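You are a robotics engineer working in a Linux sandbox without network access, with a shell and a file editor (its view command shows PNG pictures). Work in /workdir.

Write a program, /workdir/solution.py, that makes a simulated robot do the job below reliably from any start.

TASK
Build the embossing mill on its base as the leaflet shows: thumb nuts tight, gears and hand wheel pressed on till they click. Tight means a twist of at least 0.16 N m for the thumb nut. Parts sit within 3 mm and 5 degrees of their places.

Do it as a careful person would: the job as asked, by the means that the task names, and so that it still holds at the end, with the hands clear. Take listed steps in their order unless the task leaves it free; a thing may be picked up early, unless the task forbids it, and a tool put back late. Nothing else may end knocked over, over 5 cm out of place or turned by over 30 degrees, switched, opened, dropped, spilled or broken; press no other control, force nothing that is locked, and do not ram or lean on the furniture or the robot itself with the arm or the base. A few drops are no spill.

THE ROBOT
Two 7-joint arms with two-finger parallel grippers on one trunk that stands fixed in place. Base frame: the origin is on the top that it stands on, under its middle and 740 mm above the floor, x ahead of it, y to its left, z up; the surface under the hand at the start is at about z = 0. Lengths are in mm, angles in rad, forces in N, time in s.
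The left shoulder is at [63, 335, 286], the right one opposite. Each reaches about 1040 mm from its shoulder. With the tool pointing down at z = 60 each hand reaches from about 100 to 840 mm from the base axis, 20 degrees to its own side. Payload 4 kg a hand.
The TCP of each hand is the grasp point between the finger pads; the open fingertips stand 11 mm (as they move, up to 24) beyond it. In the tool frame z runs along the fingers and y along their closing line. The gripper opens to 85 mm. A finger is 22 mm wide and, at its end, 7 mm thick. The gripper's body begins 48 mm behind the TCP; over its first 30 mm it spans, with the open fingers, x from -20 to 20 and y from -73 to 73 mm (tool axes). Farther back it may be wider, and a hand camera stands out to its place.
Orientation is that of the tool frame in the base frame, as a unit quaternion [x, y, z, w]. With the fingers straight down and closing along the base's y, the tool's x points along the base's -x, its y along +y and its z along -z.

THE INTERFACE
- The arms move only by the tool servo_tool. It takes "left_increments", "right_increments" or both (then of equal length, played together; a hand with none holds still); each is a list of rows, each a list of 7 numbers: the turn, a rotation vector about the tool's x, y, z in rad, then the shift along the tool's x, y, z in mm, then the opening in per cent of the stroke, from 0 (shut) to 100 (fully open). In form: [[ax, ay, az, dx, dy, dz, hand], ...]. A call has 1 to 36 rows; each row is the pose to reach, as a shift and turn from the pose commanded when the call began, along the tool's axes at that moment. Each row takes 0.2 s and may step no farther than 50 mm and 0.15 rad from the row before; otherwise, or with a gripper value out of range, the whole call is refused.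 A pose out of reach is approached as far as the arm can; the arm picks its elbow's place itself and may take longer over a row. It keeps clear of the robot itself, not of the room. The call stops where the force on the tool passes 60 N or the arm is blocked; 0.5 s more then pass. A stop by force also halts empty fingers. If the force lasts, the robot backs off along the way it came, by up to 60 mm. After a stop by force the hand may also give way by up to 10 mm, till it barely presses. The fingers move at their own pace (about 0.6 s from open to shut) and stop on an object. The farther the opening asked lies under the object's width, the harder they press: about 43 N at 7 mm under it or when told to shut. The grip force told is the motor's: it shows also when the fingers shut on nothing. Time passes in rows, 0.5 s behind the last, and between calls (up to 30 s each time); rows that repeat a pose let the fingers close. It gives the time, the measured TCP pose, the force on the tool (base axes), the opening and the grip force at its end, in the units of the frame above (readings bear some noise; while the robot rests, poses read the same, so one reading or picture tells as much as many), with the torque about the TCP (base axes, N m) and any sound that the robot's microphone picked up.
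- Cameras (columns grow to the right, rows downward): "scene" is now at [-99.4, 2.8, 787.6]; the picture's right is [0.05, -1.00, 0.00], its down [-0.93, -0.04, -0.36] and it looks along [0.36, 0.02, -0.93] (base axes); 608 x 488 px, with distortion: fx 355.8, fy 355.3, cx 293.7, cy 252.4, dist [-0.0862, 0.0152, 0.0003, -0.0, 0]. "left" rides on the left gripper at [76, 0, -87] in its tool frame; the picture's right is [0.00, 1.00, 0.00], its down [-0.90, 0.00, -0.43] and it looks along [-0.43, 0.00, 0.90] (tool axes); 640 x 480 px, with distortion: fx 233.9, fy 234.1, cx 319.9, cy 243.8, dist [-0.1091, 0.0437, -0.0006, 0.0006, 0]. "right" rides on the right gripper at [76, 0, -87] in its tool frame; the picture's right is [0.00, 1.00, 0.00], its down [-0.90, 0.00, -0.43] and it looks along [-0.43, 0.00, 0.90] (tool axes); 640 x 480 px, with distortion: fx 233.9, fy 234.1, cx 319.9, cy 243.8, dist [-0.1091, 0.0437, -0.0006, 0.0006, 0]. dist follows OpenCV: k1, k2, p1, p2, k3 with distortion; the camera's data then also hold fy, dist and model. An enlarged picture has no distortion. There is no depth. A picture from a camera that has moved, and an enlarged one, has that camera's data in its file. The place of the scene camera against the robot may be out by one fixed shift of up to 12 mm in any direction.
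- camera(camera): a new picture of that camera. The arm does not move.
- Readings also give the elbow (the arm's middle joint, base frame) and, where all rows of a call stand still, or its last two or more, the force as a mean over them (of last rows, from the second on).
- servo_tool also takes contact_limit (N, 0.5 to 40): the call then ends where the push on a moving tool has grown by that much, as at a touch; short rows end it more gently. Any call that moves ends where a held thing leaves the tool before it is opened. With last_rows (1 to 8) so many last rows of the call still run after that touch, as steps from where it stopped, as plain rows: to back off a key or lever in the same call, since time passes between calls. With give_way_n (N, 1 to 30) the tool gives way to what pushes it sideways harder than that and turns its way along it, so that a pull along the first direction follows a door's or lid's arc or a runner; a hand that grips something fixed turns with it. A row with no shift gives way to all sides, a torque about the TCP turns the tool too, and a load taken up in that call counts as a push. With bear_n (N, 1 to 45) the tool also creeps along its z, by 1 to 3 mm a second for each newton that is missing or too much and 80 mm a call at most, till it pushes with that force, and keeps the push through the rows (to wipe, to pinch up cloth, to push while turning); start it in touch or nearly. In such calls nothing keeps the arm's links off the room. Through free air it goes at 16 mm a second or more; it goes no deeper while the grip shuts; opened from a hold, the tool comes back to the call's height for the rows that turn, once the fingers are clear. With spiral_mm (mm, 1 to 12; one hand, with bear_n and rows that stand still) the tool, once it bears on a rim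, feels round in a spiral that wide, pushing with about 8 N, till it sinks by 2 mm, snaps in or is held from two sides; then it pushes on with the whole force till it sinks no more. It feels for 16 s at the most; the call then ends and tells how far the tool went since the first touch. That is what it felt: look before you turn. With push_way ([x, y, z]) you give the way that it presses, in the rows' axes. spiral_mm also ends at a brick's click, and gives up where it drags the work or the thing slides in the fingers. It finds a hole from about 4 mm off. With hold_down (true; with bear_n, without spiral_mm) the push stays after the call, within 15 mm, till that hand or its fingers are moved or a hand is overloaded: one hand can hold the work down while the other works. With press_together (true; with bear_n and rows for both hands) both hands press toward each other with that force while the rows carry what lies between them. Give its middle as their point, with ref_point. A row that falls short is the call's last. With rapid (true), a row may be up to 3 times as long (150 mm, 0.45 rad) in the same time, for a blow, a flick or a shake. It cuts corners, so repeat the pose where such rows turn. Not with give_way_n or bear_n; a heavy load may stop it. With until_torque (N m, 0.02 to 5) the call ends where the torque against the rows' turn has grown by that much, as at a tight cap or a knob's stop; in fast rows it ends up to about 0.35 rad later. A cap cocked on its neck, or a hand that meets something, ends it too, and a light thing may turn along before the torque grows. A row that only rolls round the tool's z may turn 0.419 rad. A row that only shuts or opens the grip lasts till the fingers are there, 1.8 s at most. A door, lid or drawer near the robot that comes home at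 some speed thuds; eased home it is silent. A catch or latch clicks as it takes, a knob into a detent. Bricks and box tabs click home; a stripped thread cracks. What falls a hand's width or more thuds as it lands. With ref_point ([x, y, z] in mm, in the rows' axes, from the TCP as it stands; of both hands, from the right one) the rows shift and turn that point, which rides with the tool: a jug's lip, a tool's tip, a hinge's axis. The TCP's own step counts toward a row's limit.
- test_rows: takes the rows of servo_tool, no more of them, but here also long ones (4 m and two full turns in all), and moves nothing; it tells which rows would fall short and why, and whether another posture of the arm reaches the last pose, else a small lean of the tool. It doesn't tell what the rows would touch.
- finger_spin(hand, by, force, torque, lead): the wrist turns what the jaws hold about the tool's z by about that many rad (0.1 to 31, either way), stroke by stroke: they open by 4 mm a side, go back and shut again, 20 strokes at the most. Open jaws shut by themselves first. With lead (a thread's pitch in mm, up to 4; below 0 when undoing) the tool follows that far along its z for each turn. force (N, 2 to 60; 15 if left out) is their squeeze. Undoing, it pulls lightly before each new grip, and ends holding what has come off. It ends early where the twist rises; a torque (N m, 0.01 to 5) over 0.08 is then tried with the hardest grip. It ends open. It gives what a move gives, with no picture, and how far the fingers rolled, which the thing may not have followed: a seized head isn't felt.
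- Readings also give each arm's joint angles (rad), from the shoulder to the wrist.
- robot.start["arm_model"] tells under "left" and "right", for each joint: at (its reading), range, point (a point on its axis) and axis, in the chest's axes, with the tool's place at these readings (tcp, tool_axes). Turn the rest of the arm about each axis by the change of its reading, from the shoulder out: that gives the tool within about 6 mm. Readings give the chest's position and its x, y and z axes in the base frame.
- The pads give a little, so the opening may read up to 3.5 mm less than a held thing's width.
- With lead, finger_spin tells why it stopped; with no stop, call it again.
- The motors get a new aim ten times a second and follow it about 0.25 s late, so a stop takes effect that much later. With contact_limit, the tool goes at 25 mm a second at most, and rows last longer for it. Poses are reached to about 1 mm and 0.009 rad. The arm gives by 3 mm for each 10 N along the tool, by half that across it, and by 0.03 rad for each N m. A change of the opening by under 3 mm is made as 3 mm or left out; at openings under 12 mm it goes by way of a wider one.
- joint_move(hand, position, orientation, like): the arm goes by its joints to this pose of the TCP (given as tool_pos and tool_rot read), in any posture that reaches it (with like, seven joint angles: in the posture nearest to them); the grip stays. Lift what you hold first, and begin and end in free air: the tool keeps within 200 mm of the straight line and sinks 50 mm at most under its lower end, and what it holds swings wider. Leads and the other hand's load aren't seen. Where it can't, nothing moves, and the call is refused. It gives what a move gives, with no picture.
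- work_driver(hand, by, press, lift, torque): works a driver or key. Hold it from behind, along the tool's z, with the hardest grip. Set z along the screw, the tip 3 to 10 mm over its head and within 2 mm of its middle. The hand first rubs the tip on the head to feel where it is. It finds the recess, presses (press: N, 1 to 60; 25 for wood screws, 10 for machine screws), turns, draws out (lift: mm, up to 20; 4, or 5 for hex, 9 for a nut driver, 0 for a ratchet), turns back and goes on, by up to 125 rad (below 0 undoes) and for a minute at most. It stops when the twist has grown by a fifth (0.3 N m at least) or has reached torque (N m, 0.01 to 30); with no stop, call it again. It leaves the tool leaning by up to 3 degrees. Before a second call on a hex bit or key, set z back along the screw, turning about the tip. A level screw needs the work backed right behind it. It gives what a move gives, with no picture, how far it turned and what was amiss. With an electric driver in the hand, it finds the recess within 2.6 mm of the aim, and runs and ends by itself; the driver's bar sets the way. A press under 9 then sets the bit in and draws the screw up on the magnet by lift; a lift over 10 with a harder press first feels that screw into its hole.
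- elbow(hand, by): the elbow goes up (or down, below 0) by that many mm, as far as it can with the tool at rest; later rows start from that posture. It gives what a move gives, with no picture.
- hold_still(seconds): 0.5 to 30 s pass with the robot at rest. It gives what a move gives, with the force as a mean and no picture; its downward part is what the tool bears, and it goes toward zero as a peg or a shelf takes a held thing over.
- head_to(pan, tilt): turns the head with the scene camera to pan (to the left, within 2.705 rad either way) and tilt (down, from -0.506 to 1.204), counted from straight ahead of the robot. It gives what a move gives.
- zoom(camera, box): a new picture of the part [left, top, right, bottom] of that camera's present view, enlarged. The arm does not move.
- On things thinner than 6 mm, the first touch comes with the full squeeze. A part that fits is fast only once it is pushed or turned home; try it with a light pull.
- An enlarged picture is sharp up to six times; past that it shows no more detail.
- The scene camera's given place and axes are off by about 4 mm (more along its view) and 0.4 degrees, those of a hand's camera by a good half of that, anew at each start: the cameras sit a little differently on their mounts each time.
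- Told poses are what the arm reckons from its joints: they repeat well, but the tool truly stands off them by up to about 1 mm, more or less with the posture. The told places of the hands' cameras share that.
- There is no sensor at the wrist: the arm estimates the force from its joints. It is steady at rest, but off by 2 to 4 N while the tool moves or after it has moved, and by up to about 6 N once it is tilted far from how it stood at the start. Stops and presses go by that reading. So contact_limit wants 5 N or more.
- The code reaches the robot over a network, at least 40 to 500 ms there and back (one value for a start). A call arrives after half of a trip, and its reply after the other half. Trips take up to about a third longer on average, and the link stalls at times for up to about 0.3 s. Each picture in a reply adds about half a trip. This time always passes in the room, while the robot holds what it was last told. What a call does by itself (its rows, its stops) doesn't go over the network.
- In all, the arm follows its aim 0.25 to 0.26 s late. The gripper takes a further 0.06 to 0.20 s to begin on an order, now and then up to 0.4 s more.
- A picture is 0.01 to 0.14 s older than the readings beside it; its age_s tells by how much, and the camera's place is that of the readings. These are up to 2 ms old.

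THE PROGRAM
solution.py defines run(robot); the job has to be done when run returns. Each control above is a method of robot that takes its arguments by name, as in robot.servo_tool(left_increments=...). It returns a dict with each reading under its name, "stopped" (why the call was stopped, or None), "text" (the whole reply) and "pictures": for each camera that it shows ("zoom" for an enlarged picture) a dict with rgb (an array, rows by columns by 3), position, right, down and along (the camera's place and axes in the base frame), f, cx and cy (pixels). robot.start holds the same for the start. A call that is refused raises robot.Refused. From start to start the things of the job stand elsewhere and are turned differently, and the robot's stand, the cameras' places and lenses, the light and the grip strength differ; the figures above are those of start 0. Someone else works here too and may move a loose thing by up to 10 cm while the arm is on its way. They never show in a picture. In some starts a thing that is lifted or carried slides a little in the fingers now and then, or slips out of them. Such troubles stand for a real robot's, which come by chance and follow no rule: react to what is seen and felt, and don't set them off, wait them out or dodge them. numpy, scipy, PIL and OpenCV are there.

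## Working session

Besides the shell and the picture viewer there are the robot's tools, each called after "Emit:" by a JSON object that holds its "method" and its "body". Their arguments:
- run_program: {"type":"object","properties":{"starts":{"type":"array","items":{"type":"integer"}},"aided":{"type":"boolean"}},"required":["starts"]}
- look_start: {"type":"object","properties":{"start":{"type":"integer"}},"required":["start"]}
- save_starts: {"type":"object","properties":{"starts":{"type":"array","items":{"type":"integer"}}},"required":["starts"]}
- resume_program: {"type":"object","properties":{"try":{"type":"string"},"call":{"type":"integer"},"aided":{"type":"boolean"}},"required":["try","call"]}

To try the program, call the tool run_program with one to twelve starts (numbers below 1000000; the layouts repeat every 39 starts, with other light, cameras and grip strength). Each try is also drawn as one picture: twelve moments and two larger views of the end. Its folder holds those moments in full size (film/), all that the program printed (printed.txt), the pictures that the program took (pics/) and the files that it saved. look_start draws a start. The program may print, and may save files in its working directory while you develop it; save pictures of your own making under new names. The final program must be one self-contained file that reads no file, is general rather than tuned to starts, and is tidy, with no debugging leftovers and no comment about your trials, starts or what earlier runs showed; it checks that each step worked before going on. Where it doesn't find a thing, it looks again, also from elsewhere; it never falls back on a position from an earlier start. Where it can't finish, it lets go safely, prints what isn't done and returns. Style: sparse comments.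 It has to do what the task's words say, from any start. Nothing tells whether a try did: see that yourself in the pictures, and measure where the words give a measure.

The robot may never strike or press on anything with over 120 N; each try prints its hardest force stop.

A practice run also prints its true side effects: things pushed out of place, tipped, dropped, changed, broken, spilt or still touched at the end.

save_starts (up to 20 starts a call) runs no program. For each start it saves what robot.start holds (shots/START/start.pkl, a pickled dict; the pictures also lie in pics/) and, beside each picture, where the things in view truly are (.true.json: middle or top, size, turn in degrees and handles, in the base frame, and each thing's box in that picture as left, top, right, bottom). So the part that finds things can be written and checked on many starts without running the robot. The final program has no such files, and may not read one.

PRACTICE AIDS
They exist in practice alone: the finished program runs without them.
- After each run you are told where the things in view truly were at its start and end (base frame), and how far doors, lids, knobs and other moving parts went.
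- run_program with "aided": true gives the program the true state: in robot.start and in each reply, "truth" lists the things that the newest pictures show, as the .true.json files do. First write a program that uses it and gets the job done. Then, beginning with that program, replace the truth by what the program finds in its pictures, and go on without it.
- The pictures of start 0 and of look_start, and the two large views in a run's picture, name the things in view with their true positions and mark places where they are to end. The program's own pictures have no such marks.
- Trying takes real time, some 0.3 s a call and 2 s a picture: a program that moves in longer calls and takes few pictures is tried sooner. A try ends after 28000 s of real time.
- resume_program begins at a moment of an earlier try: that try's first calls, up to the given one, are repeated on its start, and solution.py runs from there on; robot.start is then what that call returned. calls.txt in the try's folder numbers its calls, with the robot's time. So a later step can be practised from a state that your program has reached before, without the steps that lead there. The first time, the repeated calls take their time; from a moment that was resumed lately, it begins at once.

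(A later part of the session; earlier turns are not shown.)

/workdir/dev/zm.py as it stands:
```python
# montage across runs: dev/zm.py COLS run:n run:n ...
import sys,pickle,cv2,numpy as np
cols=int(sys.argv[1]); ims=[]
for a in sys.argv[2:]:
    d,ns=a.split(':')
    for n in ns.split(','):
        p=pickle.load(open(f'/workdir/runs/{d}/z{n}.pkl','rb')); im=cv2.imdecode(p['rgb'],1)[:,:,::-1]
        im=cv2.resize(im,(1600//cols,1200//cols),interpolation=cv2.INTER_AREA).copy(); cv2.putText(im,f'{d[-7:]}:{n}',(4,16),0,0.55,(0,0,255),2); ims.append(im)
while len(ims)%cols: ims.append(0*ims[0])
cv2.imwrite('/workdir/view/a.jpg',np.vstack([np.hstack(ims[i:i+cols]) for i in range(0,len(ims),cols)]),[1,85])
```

View /workdir/view/a.jpg

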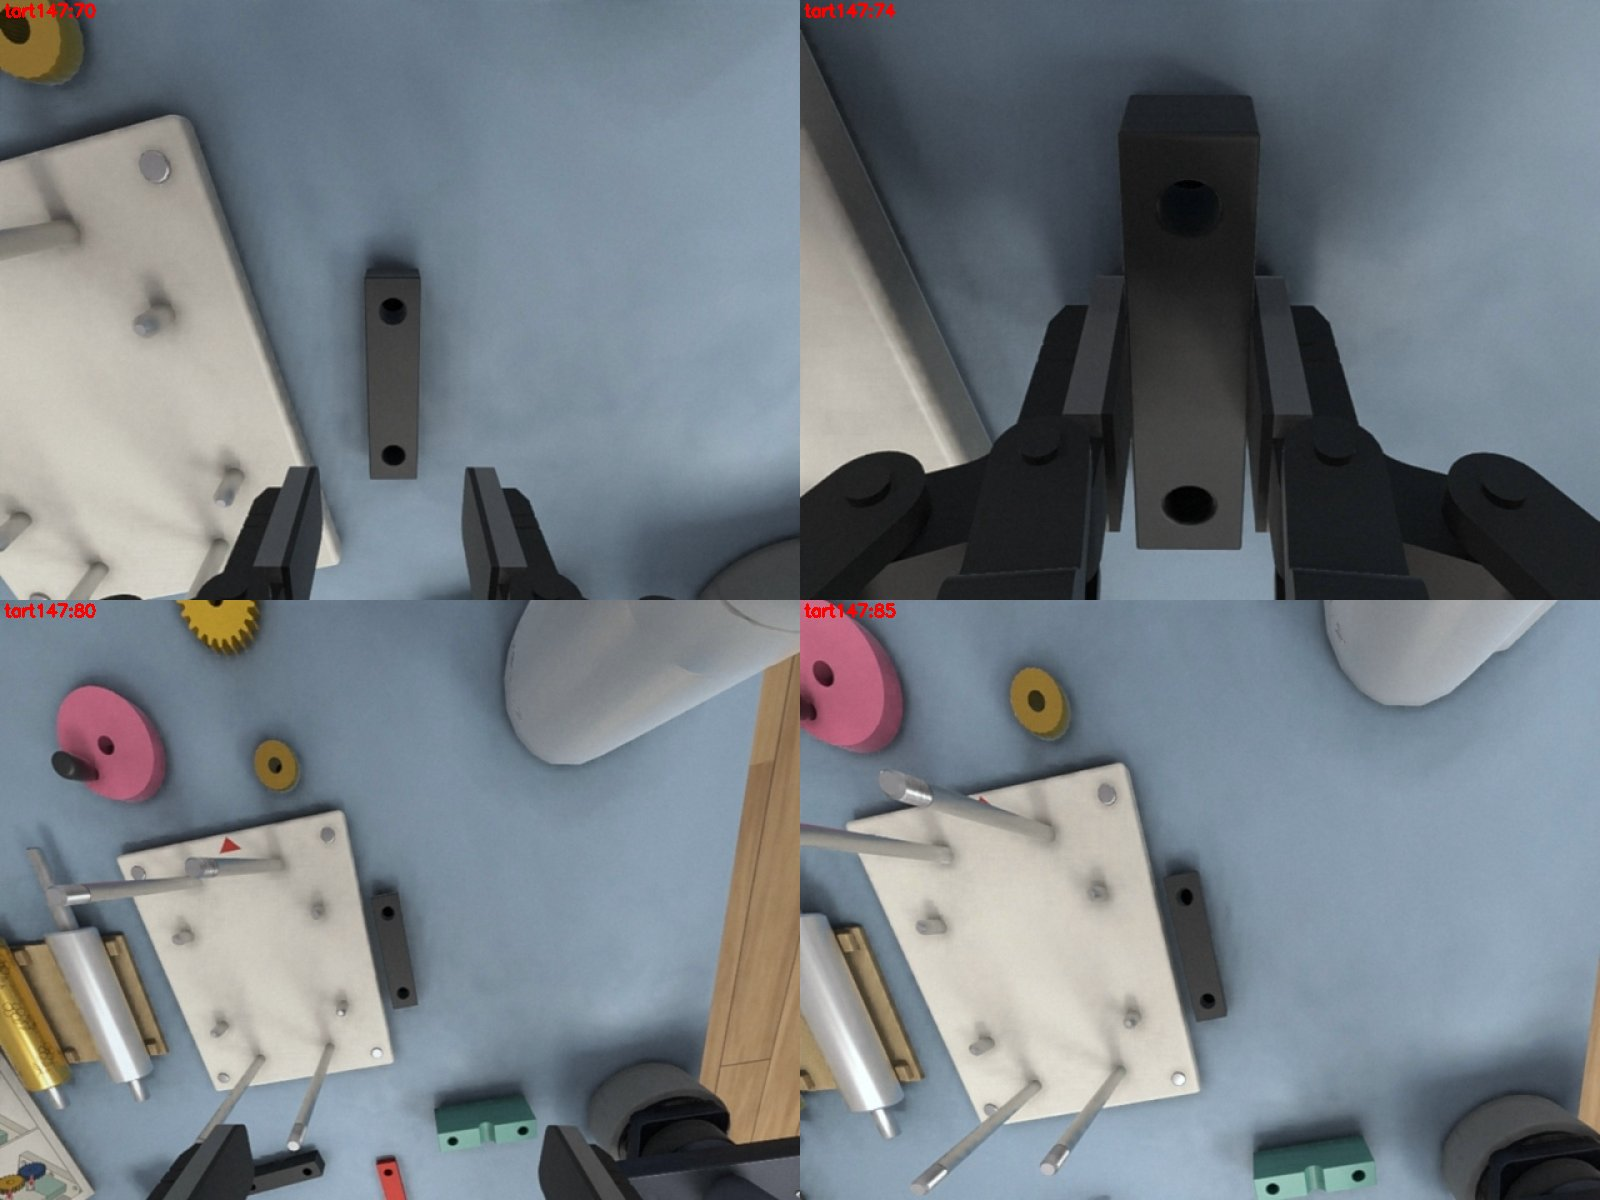

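```bash
cd /workdir; dev/l 037_start130 222 290 330 | grep -v ' sv ' | head -60; echo; dev/l 037_start143 220 285 330 | grep -v ' sv ' | head -60
```

```text
224 sight_load 0.87 moved [ 0.81 0.06 -0.48] [-0.02 -0.14 -0.2 ] at [ 0.16 0.83 21.78]
225 sight_seat (([-0.1 , 0.17, 1.34, -0.12, 0.07, -0.04]), 'part', ([-0.99, -0.46, 67.57, 0.17, 0.2 , 0.27])) (1.7s)
228 pressed 41.79 moment [0.06 0.27 0.18]
228 advance (True, (30.0, 32.5, 4, 8), 'part', ([ 0.44, 0.85, 6.57, -0.29, 0.32, 0.5 ])) (21.7s)
228 advance (True, ((10.260722156286656), 14.5, 45, 15), 'part', ([ 0.44, 0.85, 6.57, -0.29, 0.32, 0.5 ])) (0.0s)
231 offset ('black bearing', 0.89, ([-0.3 , 0.48, -1.59, 0.03, -0.44, 0.31])) (1.2s)
231 RESULT True
231 CKPT p9 call 231
231 ===== 10 black bearing
231 PRINT SEARCH
240 update 9 [('pressure pad', 547.7, 420.9, 3.9, 26, 'r0t0', 1.74), ('thumb nut', 269.5, -282.2, 9.0, 0, 'r0t0', 1.72), ('blue gear', 435.1, -91.2, 6.0, 20, 'r0t0', 1.72), ('thumb nut', 362.0, -112.2, 8.9, 0, 'r0t0', 1.71), ('thumb nut', 275.7, -446.5, 8.9, 0, 'r0t0', 1.69), ('thumb nut', 324.3, -318.7, 8.9, 0, 'r0t0', 1.69), (
244 update 9 [('thumb nut', 360.9, -111.9, 8.9, 0, 'r0t0', 1.56)]
251 trace black bearing 4 [(271.0, 111.1, 53.4, 'r1t93', 1.16)] (18s)
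251 choose None (16.3s)
251 PRINT SHOVE [270.98 111.11 53.4 ]
255 update 9 []
262 trace black bearing 4 [] (13s)
262 PRINT no hand can take the black bearing; trying again
262 PRINT SEARCH
270 update 9 [('pressure pad', 547.6, 420.9, 3.9, 26, 'r0t0', 1.74), ('blue gear', 435.1, -91.2, 6.0, 20, 'r0t0', 1.72), ('thumb nut', 269.3, -282.1, 9.0, 0, 'r0t0', 1.7), ('thumb nut', 362.0, -112.2, 9.0, 0, 'r0t0', 1.7), ('thumb nut', 324.3, -318.7, 8.9, 0, 'r0t0', 1.69), ('thumb nut', 275.7, -446.5, 9.0, 0, 'r0t0', 1.69), ('y
275 update 9 [('thumb nut', 363.3, -113.2, 8.9, 0, 'r0t0', 1.67)]
282 trace black bearing 4 [] (9s)
284 update 9 [('hand wheel', 92.9, -139.4, 20.4, 173, 'r0t0', 1.59)]

221 sight_load 0.89 moved [0.05 0.81 1.86] [-0.01 0.93 0. ] at [-0.46 0.27 25.22]
222 sight_seat (([ 0.09, 0.2 , 0.67, 0.04, -0.22, 0.04]), 'part', ([ 0.7 , -1.49, 65.13, 0.1 , -0.86, -0.02])) (1.4s)
225 pressed 28.79 moment [ 0.28 -0.4 0.46]
225 advance (True, (30.0, 32.5, 4, 8), 'part', ([-1.34, -0.53, 4.04, -0.36, -0.52, -0.93])) (85.5s)
225 advance (True, ((7.589089330127437), 14.5, 45, 15), 'part', ([-1.34, -0.53, 4.04, -0.36, -0.52, -0.93])) (0.0s)
228 offset ('black bearing', 0.93, ([-0.29, -0.56, -0.93, -0.9 , 0.53, -0.13])) (1.1s)
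228 RESULT True
228 CKPT p9 call 228
228 ===== 10 black bearing
228 PRINT SEARCH
238 update 10 [('pressure pad', 591.2, 313.3, 3.9, 19, 'r0t0', 1.78), ('thumb nut', 260.8, -172.4, 9.0, 0, 'r0t0', 1.73), ('pressure pad', 157.5, 231.8, 3.9, 98, 'r0t0', 1.73), ('hand wheel', 241.5, -390.2, 20.0, 162, 'r0t0', 1.71), ('blue gear', 139.2, -77.9, 6.0, 13, 'r0t0', 1.68), ('thumb nut', 321.2, -74.8, 9.0, 0, 'r0t0', 1
243 update 10 [('pressure pad', 156.5, 232.2, 3.8, 98, 'r0t0', 1.76), ('thumb nut', 350.2, -146.5, 8.9, 0, 'r0t0', 1.71), ('thumb nut', 320.5, -74.8, 8.9, 0, 'r0t0', 1.69), ('blue gear', 138.9, -77.7, 6.0, 14, 'r0t0', 1.66)]
250 trace black bearing 4 [(221.3, 99.3, 54.9, 'r1t85', 0.88)] (7s)
250 choose None (8.5s)
250 PRINT SHOVE [221.3 99.29 54.91]
250 PRINT no hand can take the black bearing; trying again
250 PRINT SEARCH
259 update 10 [('pressure pad', 591.2, 313.3, 3.9, 19, 'r0t0', 1.78), ('thumb nut', 260.8, -172.4, 9.0, 0, 'r0t0', 1.74), ('pressure pad', 157.5, 231.8, 3.9, 98, 'r0t0', 1.73), ('hand wheel', 241.5, -390.2, 20.0, 162, 'r0t0', 1.71), ('blue gear', 139.1, -77.9, 6.0, 14, 'r0t0', 1.68), ('thumb nut', 321.3, -74.8, 9.0, 0, 'r0t0', 1
270 update 10 [('blue gear', 137.4, -78.1, 6.1, 14, 'r0t0', 1.7), ('pressure pad', 155.4, 231.4, 3.8, 98, 'r0t0', 1.66), ('thumb nut', 348.9, -146.0, 8.9, 0, 'r0t0', 1.55), ('thumb nut', 318.8, -74.8, 8.9, 0, 'r0t0', 1.53)]
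277 trace black bearing 4 [] (10s)
280 update 10 [('blue gear', 137.7, -78.7, 6.0, 14, 'r0t0', 1.62), ('pressure pad', 156.0, 231.0, 3.7, 98, 'r0t0', 1.62)]
```

```bash
cd /workdir; dev/l 037_start130 44 44 2000 | cut -c1-1800 | head -3; dev/l 037_start130 250 400 200 | cut -c1-220 | grep -v ' sv .*{} ' | head -90; python3 dev/zm.py 2 037_start130:244,246 037_start143:243,245
```

```text
251 trace black bearing 4 [(271.0, 111.1, 53.4, 'r1t93', 1.16)] (18s)
251 choose None (16.3s)
251 PRINT SHOVE [270.98 111.11 53.4 ]
255 update 9 []
262 trace black bearing 4 [] (13s)
262 PRINT no hand can take the black bearing; trying again
262 PRINT SEARCH
270 update 9 [('pressure pad', 547.6, 420.9, 3.9, 26, 'r0t0', 1.74), ('blue gear', 435.1, -91.2, 6.0, 20, 'r0t0', 1.72), ('thumb nut', 269.3, -282.1, 9.0, 0, 'r0t0', 1.7), ('thumb nut', 362.0, -112.2,
271 sv right 1 {'cl': 40} [524.9, -327.7, 795.2] gap 85.1 F [1.1, -2.0, -1.9]  
275 update 9 [('thumb nut', 363.3, -113.2, 8.9, 0, 'r0t0', 1.67)]
282 trace black bearing 4 [] (9s)
284 update 9 [('hand wheel', 92.9, -139.4, 20.4, 173, 'r0t0', 1.59)]
291 trace black bearing 4 [] (13s)
300 update 11 [('pressure pad', 212.0, 481.2, 3.8, 77, 'r0t0', 1.71), ('black bearing', 105.1, 420.1, 8.8, 143, 'r0t0', 1.53)]
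307 trace black bearing 4 [(105.8, 419.5, 8.5, 'r0t0', 1.56)] (15s)
307 choose ('black bearing', 'left', 5.41, 'grasp', ([ 27.49, -0. , 28.03, 166.32, 0. , -68.83]), 'tilt', 45, 'open', (36.0), 'rel', 2.9, ([ 0., 70., 94.])) (1.2s)
308 sv left 1 {'cl': 40} [139.2, 516.4, 232.8] gap 36.3 F [0.5, 0.7, 1.3]  
309 ELBOW off 29 in 10 rows, clear 48 [ 0.23 -0.88 2.09 2.42 0.33 0.94 -1. ]
310 update 11 [('black bearing', 108.4, 419.2, 8.0, 143, 'r0t1', 1.7)]
310 choose ('black bearing', 'left', 5.23, 'grasp', ([ 27.22, 0. , 28.17, 166.62, 0. , -68.09]), 'tilt', 45, 'open', (36.0), 'rel', 3.0, ([ 0., 70., 94.])) (0.8s)
312 sv left 1 {'cl': 9} [86.8, 436.0, 26.7] gap 36.3 F [1.8, 0.8, 0.8]  
313 sv left 1 {'cl': 40} [86.8, 436.0, 27.0] gap 20.0 F [1.6, 0.8, 0.7]  
314 sight_load 0.71 moved [3.74 0.46 1.15] [0.04 8.1 0.01] at [-2.26 0.46 33.89]
318 sight_load 0.72 moved [ 4.96 -1.11 3.69] [-0.08 9.51 -0.05] at [ 2.71 -0.65 37.58]
319 sight_seat (([ 1.02, 0.04, 1.17, 0.03, 0.01, -0.07]), 'part', ([ 1.68, 2.31, 60.84, 0.04, -9.6 , 0.26])) (1.8s)
321 sv left 8 {'cl': 8} [280.3, 130.6, 164.2] gap 20.0 F [2.5, 1.6, 3.2]  STOP stopped in row 7 (left hand): CONTACT
322 sv left 3 {'bear_n': 9, 'push_way': ([ 0.88, -0. , 0.47]), 'spiral_mm': 3} [279.9, 131.1, 163.9] gap 20.0 F [2.9, 0.6, 2.0]  STOP stopped in row 3 (left hand): it sank and bears again, or is held 
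322 pressed 0.3 moment [-0.21 -0.04 0.05]
323 sv left 3 {'cl': 8} [279.9, 131.1, 163.9] gap 20.0 F [2.5, 0.6, 2.6]  STOP stopped in row 3 (left hand): CONTACT
324 sv left 3 {'bear_n': 9, 'push_way': ([ 0.88, -0.01, 0.48]), 'spiral_mm': 3} [279.1, 131.2, 163.1] gap 20.0 F [1.2, 0.8, 3.7]  STOP stopped in row 3 (left hand): it sank and bears again, or is held
324 pressed 0.8 moment [-0.11 -0.22 0.08]
325 sv left 2 {'cl': 8} [279.0, 131.2, 163.1] gap 20.0 F [1.3, 0.7, 3.6]  STOP stopped in row 2 (left hand): CONTACT
325 advance (False, (30.0, 32.5, 4, 8), 'part', ([ 0.81, 0.9 , 37.82, -0.51, -2.06, -0.46])) (35.5s)
327 sight_load 0.76 moved [-1.4 0.26 1.8 ] [ 0.01 -0.05 0.02] at [ 1.31 -0.4 39.39]
328 sight_seat (([ 1.05, -0.36, 1.1 , 0.06, 0.01, -0.05]), 'part', ([-1.3 , 0.93, 68.59, -0.61, -1.7 , -0.6 ])) (1.9s)
330 sv left 8 {'cl': 8} [279.9, 129.7, 164.0] gap 20.0 F [2.6, 0.7, 3.1]  STOP stopped in row 7 (left hand): CONTACT
331 sv left 3 {'bear_n': 9, 'push_way': ([0.88, 0. , 0.47]), 'spiral_mm': 3} [279.3, 129.6, 163.2] gap 20.0 F [1.7, 1.0, 2.5]  STOP stopped in row 3 (left hand): it sank and bears again, or is held fr
331 pressed 0.8 moment [-0.14 -0.17 0.04]
332 sv left 3 {'cl': 8} [279.3, 129.6, 163.2] gap 20.0 F [1.6, 1.1, 2.7]  STOP stopped in row 3 (left hand): CONTACT
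333 sv left 3 {'bear_n': 9, 'push_way': ([0.87, 0.01, 0.49]), 'spiral_mm': 3} [277.8, 130.4, 160.2] gap 20.0 F [-11.7, -5.7, 9.5]  
333 pressed 3.0 moment [-0.25 -0.29 0.17]
334 sv left 2 {'cl': 8} [277.8, 130.6, 160.1] gap 20.0 F [1.8, 1.3, 2.7]  STOP stopped in row 2 (left hand): CONTACT
334 advance (False, (30.0, 32.5, 4, 8), 'part', ([-2.36, 0.39, 34.86, 0.24, -2.63, 0.37])) (52.6s)
336 sight_load 0.84 moved [-6.43 -0.23 -6.07] [ -0.02 -10.15 -0. ] at [-5.12 -0.62 33.32]
337 sight_seat (([ 1.24, -0.09, 0.35, 0.08, 0.07, -0.12]), 'part', ([-2.34, 0.55, 77.5 , 0.19, 7.46, 0.47])) (1.6s)
339 sv left 8 {'cl': 8} [277.9, 130.5, 169.4] gap 20.0 F [2.8, 1.4, 2.8]  STOP stopped in row 5 (left hand): CONTACT
340 sv left 3 {'bear_n': 9, 'push_way': ([0.79, 0. , 0.62]), 'spiral_mm': 3} [274.9, 130.8, 153.7] gap 20.0 F [1.6, 1.8, 3.1]  STOP stopped in row 3 (left hand): it sank and bears again, or is held fr
340 pressed 15.71 moment [-0.3 -0.09 0.27]
341 sv left 1 {'cl': 8} [274.9, 130.8, 153.7] gap 20.0 F [1.3, 1.7, 2.9]  STOP stopped in row 1 (left hand): CONTACT
342 sv left 3 {'bear_n': 9, 'push_way': ([ 0.79, -0. , 0.62]), 'spiral_mm': 3} [275.0, 129.1, 148.5] gap 20.0 F [1.9, 1.2, 3.0]  STOP stopped in row 3 (left hand): it sank and bears again, or is held 
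342 pressed 5.2 moment [-0.21 0.02 0.1 ]
342 advance (True, (30.0, 32.5, 4, 8), 'part', ([-2.43, -1.07, 29.23, 0.02, 1.11, 0.16])) (21.2s)
343 sv left 1 {'cl': 15} [275.0, 129.1, 148.4] gap 20.0 F [1.7, 1.2, 3.1]  STOP stopped in row 1 (left hand): CONTACT
344 sv left 3 {'bear_n': 9, 'push_way': ([ 0.8, -0. , 0.6]), 'spiral_mm': 3} [274.5, 130.7, 122.6] gap 20.0 F [2.4, 0.2, 3.4]  STOP stopped in row 3 (left hand): it sank and bears again, or is held fr
344 pressed 25.8 moment [-0.2 0.08 0.07]
344 advance (True, ((4.623629041037025), 14.5, 45, 15), 'part', ([-2.33, 0.19, 2.71, -0.55, -0.07, 0.3 ])) (25.1s)
345 sv left 1 {'cl': 40} [274.5, 130.6, 122.5] gap 27.1 F [2.8, 0.0, 2.6]  
347 offset ('black bearing', 0.79, ([-0.85, 0.16, -0.46, -0.2 , -1.16, 0.24])) (1.0s)
347 RESULT True
347 CKPT p10 call 347
347 ===== 11 pressure pad
347 choose ('pressure pad', 'left', 3.93, 'grasp', ([ -0.01, 0. , 25.89, 180. , 0. , 0.06]), 'tilt', 0, 'open', (36.0), 'rel', 0.0, ([ 0., 70., 112.])) (0.1s)
348 sv left 1 {'cl': 40} [274.7, 131.0, 187.6] gap 36.1 F [1.7, 0.3, 2.1]  
350 update 10 [('pressure pad', 549.1, 418.2, 3.7, 26, 'r0t0', 1.84)]
350 choose ('pressure pad', 'left', 2.66, 'grasp', ([ -0.01, 0. , 26.11, -180. , -0. , -0.06]), 'tilt', 0, 'open', (36.0), 'rel', 0.0, ([ 0., 70., 112.])) (0.3s)
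352 sv left 1 {'cl': 9} [548.9, 418.5, 26.2] gap 36.1 F [0.7, 0.0, 0.8]  
353 sv left 1 {'cl': 40} [549.5, 417.5, 26.0] gap 20.0 F [0.9, 0.2, 0.6]  
354 sight_load 0.94 moved [-0.61 -0.89 0.19] [ 0. -0.71 -0.04] at [-0.61 -0.89 22.3 ]
357 sight_load 0.93 moved [-0.06 0.42 0.09] [-0.01 0.05 -0.18] at [-0.67 -0.48 22.39]
358 sight_seat (([ 0.71, 0.02, 0.94, -0. , -0.08, 0.1 ]), 'part', ([-0.49, -0.94, 48.64, 0.03, -0.12, 0.21])) (1.3s)
360 sv left 8 {'cl': 8} [247.1, 130.5, 151.3] gap 20.0 F [-0.2, 1.0, 0.6]  
360 advance (True, (12.0, 14.5, 4, 8), 'part', ([-0.17, 0.19, 11.94, 0.03, -0.12, -0.14])) (3.9s)
361 sv left 1 {'cl': 15} [247.4, 130.1, 139.8] gap 20.0 F [0.4, -0.5, 0.3]  
361 advance (True, (0.4, 6.5, 45, 15), 'part', ([ 0.14, -0.2 , 0.44, 0.03, -0.12, -0.14])) (2.6s)
362 sv left 1 {'cl': 40} [247.6, 130.0, 139.6] gap 27.1 F [1.3, -0.4, 0.9]  
364 offset ('pressure pad', 0.9, ([ 0.5 , -0.17, -0.09, -0.2 , -0.89, 0.11])) (0.9s)
364 RESULT True
364 CKPT p11 call 364
364 ===== 12 pressure pad
364 choose ('pressure pad', 'left', 5.4, 'grasp', ([ 7.21, 0. , 27.62, -179.31, -0. , 15.7 ]), 'tilt', 10, 'open', (36.0), 'rel', 0.0, ([ 0., -70., 112.])) (0.2s)
365 sv left 1 {'cl': 40} [247.2, 130.6, 188.9] gap 36.3 F [0.6, -0.4, 1.1]  
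367 update 9 [('pressure pad', 211.9, 481.7, 3.9, 77, 'r0t0', 1.78)]
367 choose ('pressure pad', 'left', 3.78, 'grasp', ([ 4.13, 0. , 27.46, -179.32, -0. , 15.66]), 'tilt', 10, 'open', (36.0), 'rel', 0.0, ([ 0., -70., 112.])) (0.4s)
369 sv left 1 {'cl': 9} [212.5, 485.5, 27.3] gap 36.3 F [1.7, -0.4, 1.4]  
370 sv left 1 {'cl': 40} [212.4, 485.5, 27.5] gap 20.0 F [2.0, -0.5, 1.4]  
371 sight_load 0.93 moved [ 0.11 -0.5 -0.51] [ 0.03 -0.51 -0.09] at [ 0.11 -0.5 23.31]
373 PRINT the pressure pad left the fingers; trying again
374 sv left 1 {'cl': 40} [338.5, 119.8, 162.0] gap 35.6 F [0.8, 0.1, 1.6]  
375 sv left 2 {'cl': 20} [338.3, 120.3, 232.2] gap 35.6 F [0.1, 1.1, 0.3]  
376 sv left 1 {'cl': 40} [338.1, 120.4, 232.0] gap 84.9 F [0.0, 1.0, 0.4]  Traceback (most recent call last):
  File "/workdir/dev/zm.py", line 7, in <module>
    p=pickle.load(open(f'/workdir/runs/{d}/z{n}.pkl','rb')); im=cv2.imdecode(p['rgb'],1)[:,:,::-1]
                  ~~~~^^^^^^^^^^^^^^^^^^^^^^^^^^^^^^^^^^^^
FileNotFoundError: [Errno 2] No such file or directory: '/workdir/runs/037_start130/z246.pkl'
```

View /workdir/view/a.jpg

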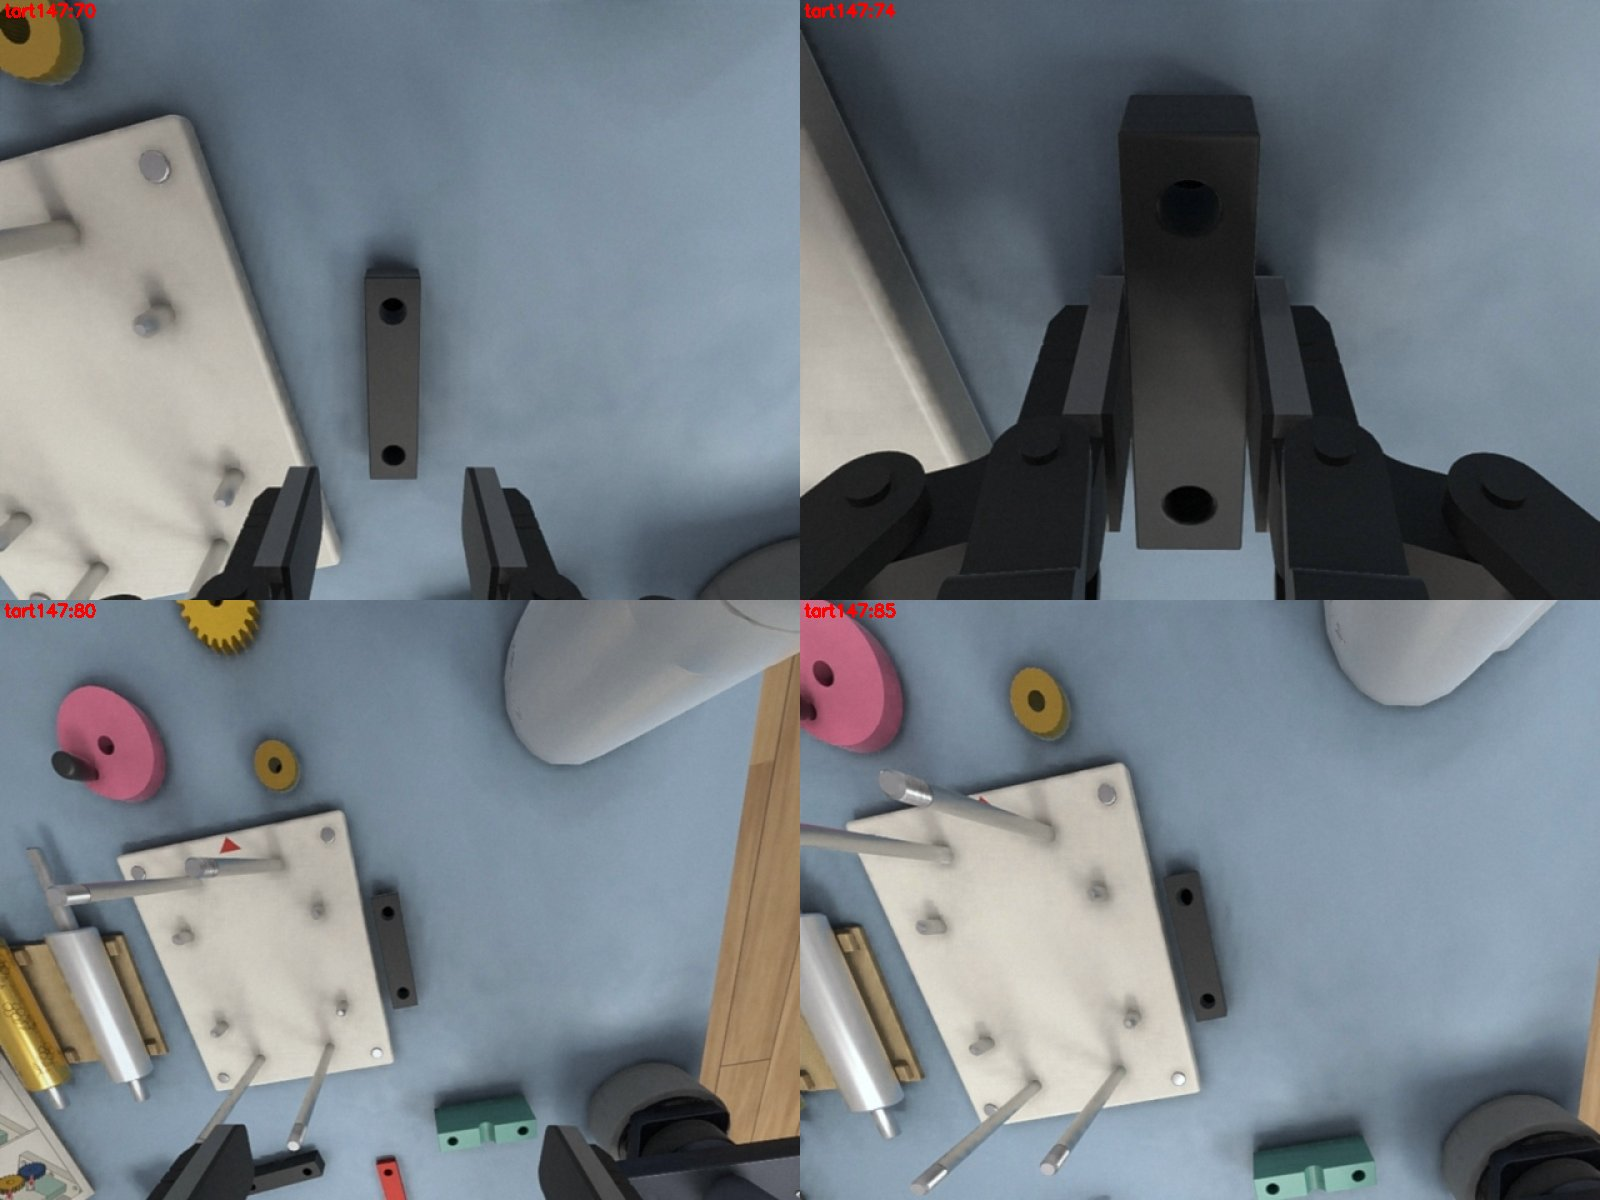

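```bash
cd /workdir; ls runs/037_start130/ | grep -E '^(z|w|t)2[3-6]' | tr '\n' ' '; echo; ls runs/037_start143/ | grep -E '^(z|w|t)2[3-6]' | tr '\n' ' '; cat dev/harness.py; python3 dev/zm.py 2 037_start130:244,247 037_start143:243,246
```

```text
t251.ck t262.ck w240.ck w244.ck w255.ck z231.pkl z235.pkl z236.pkl z237.pkl z238.pkl z239.pkl z240.pkl z244.pkl z245.pkl z247.pkl z249.pkl z251.pkl z255.pkl z256.pkl z258.pkl z260.pkl z262.pkl z265.pkl z266.pkl z267.pkl z268.pkl z269.pkl 
t250.ck w238.ck w243.ck w259.ck z233.pkl z234.pkl z235.pkl z236.pkl z237.pkl z238.pkl z243.pkl z244.pkl z246.pkl z248.pkl z250.pkl z254.pkl z255.pkl z256.pkl z257.pkl z258.pkl z259.pkl 

# ======== dev harness
import pickle, time, os, traceback, sys
np.set_printoptions(precision=2, suppress=True, linewidth=200)
_LOG = sys.stdout if '_OFFLINE' in globals() else open('log.txt', 'w'); _N = [0]; _T0 = time.time(); _S = [0.0]; _ROBOT = [None]; _CMD = {}
def log(*a):
    print(f'[{_N[0]} {_S[0]:.0f}s r{time.time()-_T0:.0f}]', *a, file=_LOG, flush=True)
_print = print
def print(*a, **k):
    if 'file' in k: _print(*a, **k)
    elif '_OFFLINE' in globals(): _print(*a, **k)
    else: log('PRINT', *a)
def pv(T): return np.r_[T[:3, 3], np.degrees(rotvec(T))]
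_call = Link.__call__
def _logged(self, control, **arguments):
    try: r = _call(self, control, **arguments)
    except Trouble as e: log('REFUSED', e); raise
    _N[0] += 1; _S[0] = r.get('time_s', _S[0])
    hard = [l for l in r.get('text', '').split('\n') if 'hardest' in l]
    if hard and hard != _CMD.get('hard'): _CMD['hard'] = hard; log('PRINT', 'LEAN', hard[0][-8:])
    if _N[0] > _CMD.get('cap', 1e9) or time.time() > _CMD.get('tcap', 1e18): raise RuntimeError('CAP')
    if control == 'zoom':
        p = dict(r['pictures']['zoom']); p['rgb'] = cv2.imencode('.jpg', p['rgb'], [1, 97])[1]; p['readings'] = {k: v for k, v in self.readings.items() if k not in ('pictures', 'text', 'arm_model')}
        pickle.dump(p, open(f'z{_N[0]}.pkl', 'wb')); log('zoom', arguments['camera'], arguments['box'])
    else:
        h = arguments.get('hand') or ('left' if 'left_increments' in arguments else 'right')
        n = len(arguments.get(h + '_increments', ()))
        R = self.readings
        M = frame(Rotation.from_quat(R[h + '_tool_rot']).as_matrix(), R[h + '_tool_pos'])
        if n and not r['stopped'] and h in _CMD and 'bear_n' not in arguments: row = arguments[h + '_increments'][-1]; _CMD[h] = _CMD[h] @ shift(row[3:6]) @ turn(row[:3])
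        else: _CMD[h] = M
        err = np.r_[(M - _CMD[h])[:3, 3], np.degrees(rotvec(M @ inv(_CMD[h])))].round(1)
        log(control, h, n, {k: v for k, v in arguments.items() if 'increments' not in k and k not in ('hand', 'position', 'orientation')}, R[h + '_tool_pos'], 'gap', R[h + '_finger_gap'], 'F', R[h + '_wrist_force'], 'err', err, 'STOP ' + r['stopped'] if r['stopped'] else '', ('HEARD ' + str(r['heard'])) if r.get('heard') else '')
        if control not in ('servo_tool',) or r['stopped'] or set(arguments) - {h + '_increments', 'contact_limit'} or 'click' in r['text'] or 'thud' in r['text']: log('   text:', ' | '.join(l for l in r['text'].split('\n') if not l.startswith(('left_', 'right_', 'chest', 'head', 'time_s'))))
    return r
Link.__call__ = _logged
class _P(pickle.Pickler):
    def persistent_id(self, o):
        if o is _ROBOT[0]: return '@robot'
        if isinstance(o, np.ndarray):
            for i, (_, seats) in enumerate(STEPS):
                for j, x in enumerate(seats):
                    if x is o: return f'STEPS[{i}][1][{j}]'
        if isinstance(o, (type, Kind, Shape)):
            for k, v in globals().items():
                if v is o: return k
class _U(pickle.Unpickler):
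    def persistent_load(self, k): return _ROBOT[0] if k == '@robot' else eval(k)
def save(job, name):
    job.link.readings.pop('pictures', None)
    _P(open(name + '.ck', 'wb')).dump((job, _N[0])); log('CKPT', name, 'call', _N[0])
def restore(path):
    job, _N[0] = _U(open(path, 'rb')).load(); job.link.clicks = 0
    for a in job.arms: a.setbacks = []
    job.world.upset = set(); job.doubts = []
    for t in job.world.things:
        if t.seat is not None: t.seat = [x for _, S in STEPS for x in S if np.allclose(x[:3, 3], t.seat[:3, 3])][0]
    job.link.readings.update(_ROBOT[0].start); return job
_update = World.update
def _upd(self, views, near, reach, *a, **k):
    if '_OFFLINE' not in globals(): _P(open(f'w{_N[0]}.ck', 'wb')).dump((self, near, reach, a))
    seen = _update(self, views, near, reach, *a, **k)
    log('update', len(self.loose), 'STRAY' * bool(a and a[0]), [(t.kind.name, *t.middle.round(1).tolist(), round(float(np.degrees(np.arctan2(t.pose[1, 0], t.pose[0, 0])))), f'r{t.kind.rest_of(t.pose)}t{np.degrees(np.arccos(np.clip(t.pose[2, 2], -1, 1))):.0f}', round(float(t.score), 2)) for t in seen])
    return seen
World.update = _upd

_trace = World.trace
def _tr(self, views, kind, *a):
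    if '_OFFLINE' not in globals(): _P(open(f't{_N[0]}.ck', 'wb')).dump((self, kind, len(views), a))
    t0 = time.time(); seen = _trace(self, views, kind, *a)
    log('trace', kind.name, len(views), [(*t.middle.round(1).tolist(), f'r{t.kind.rest_of(t.pose)}t{np.degrees(np.arccos(np.clip(t.pose[2, 2], -1, 1))):.0f}', round(float(t.score), 2)) for t in seen], f'({time.time()-t0:.0f}s)')
    return seen
World.trace = _tr

def _wrap(cls, name, fmt):
    f = getattr(cls, name)
    def g(self, *a, **k):
        t = time.time(); r = f(self, *a, **k); log(name, fmt(self, r, *a, **k), f'({time.time()-t:.1f}s)'); return r
    setattr(cls, name, g)
_wrap(Job, 'choose', lambda s, r, *a: r[0] and (r[0].thing.kind.name, r[0].arm.side, round(float(r[0].cost), 2), 'grasp', pv(r[0].grasp.pose), 'tilt', round(float(np.degrees(np.arccos(np.clip(-(r[0].thing.pose @ r[0].grasp.pose)[2, 2], -1, 1))))), 'open', r[0].opening, 'rel', round(float(r[0].release), 1), 'RELOCATE' if r[1] is None else r[1][:3, 3]))
_sl = Arm.sight_load
def _sl2(arm):
    h = arm.held; r = _sl(arm); c = arm.load.kind.shape.mid
    log('sight_load', r if r is None else np.round(r, 2), 'moved', carry(arm.held, c) - carry(h, c), np.degrees(rotvec(arm.held @ inv(h))), 'at', carry(arm.held, c)); return r
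Arm.sight_load = _sl2
_sh = Job.shove
def _sh2(job, t): log('PRINT', 'SHOVE', t.middle); return _sh(job, t)
Job.shove = _sh2
_se = Job.search
def _se2(job, *a): log('PRINT', 'SEARCH'); return _se(job, *a)
Job.search = _se2
_ts = Screwing.take_square
def _ts2(f): log('PRINT', 'SQUARE', pv(inv(f.arm.held))); return _ts(f)
Screwing.take_square = _ts2
_wrap(Fitting, 'sight_seat', lambda s, r, *a: (pv(inv(s.world.mill @ s.seat) @ s.place), 'part', pv(inv(s.place) @ s.arm.tool @ s.arm.held @ inv(s.plan.twin))))
_wrap(Fitting, 'advance', lambda s, r, *a: (r, a, 'part', pv(inv(s.place) @ s.arm.tool @ s.arm.held @ inv(s.plan.twin))))
_wrap(Fitting, 'offset', lambda s, r: (s.kind.name, round(float(r[0]), 2), pv(r[1])))
_wrap(Fitting, 'push', lambda s, r, *a: ('felt', round(float(s.felt), 1)))
_pr = Arm.press
def _pr2(arm, *a, **k):
    r = _pr(arm, *a, **k); log('pressed', round(float(r), 2), 'moment', arm.read('moment')); return r
Arm.press = _pr2
if os.path.exists('/workdir/dev/hook.py') and '_OFFLINE' not in globals(): exec(open('/workdir/dev/hook.py').read())
_fg = Thing.orient
def _fg2(t, views, earlier, *a):
    p = t.pose; _fg(t, views, earlier, *a)
    if earlier and earlier[0] is t and angle(p, t.pose) > 1: log('PRINT', 'FLIPPED in hand', round(float(t.sure), 1))
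Thing.orient = _fg2
```

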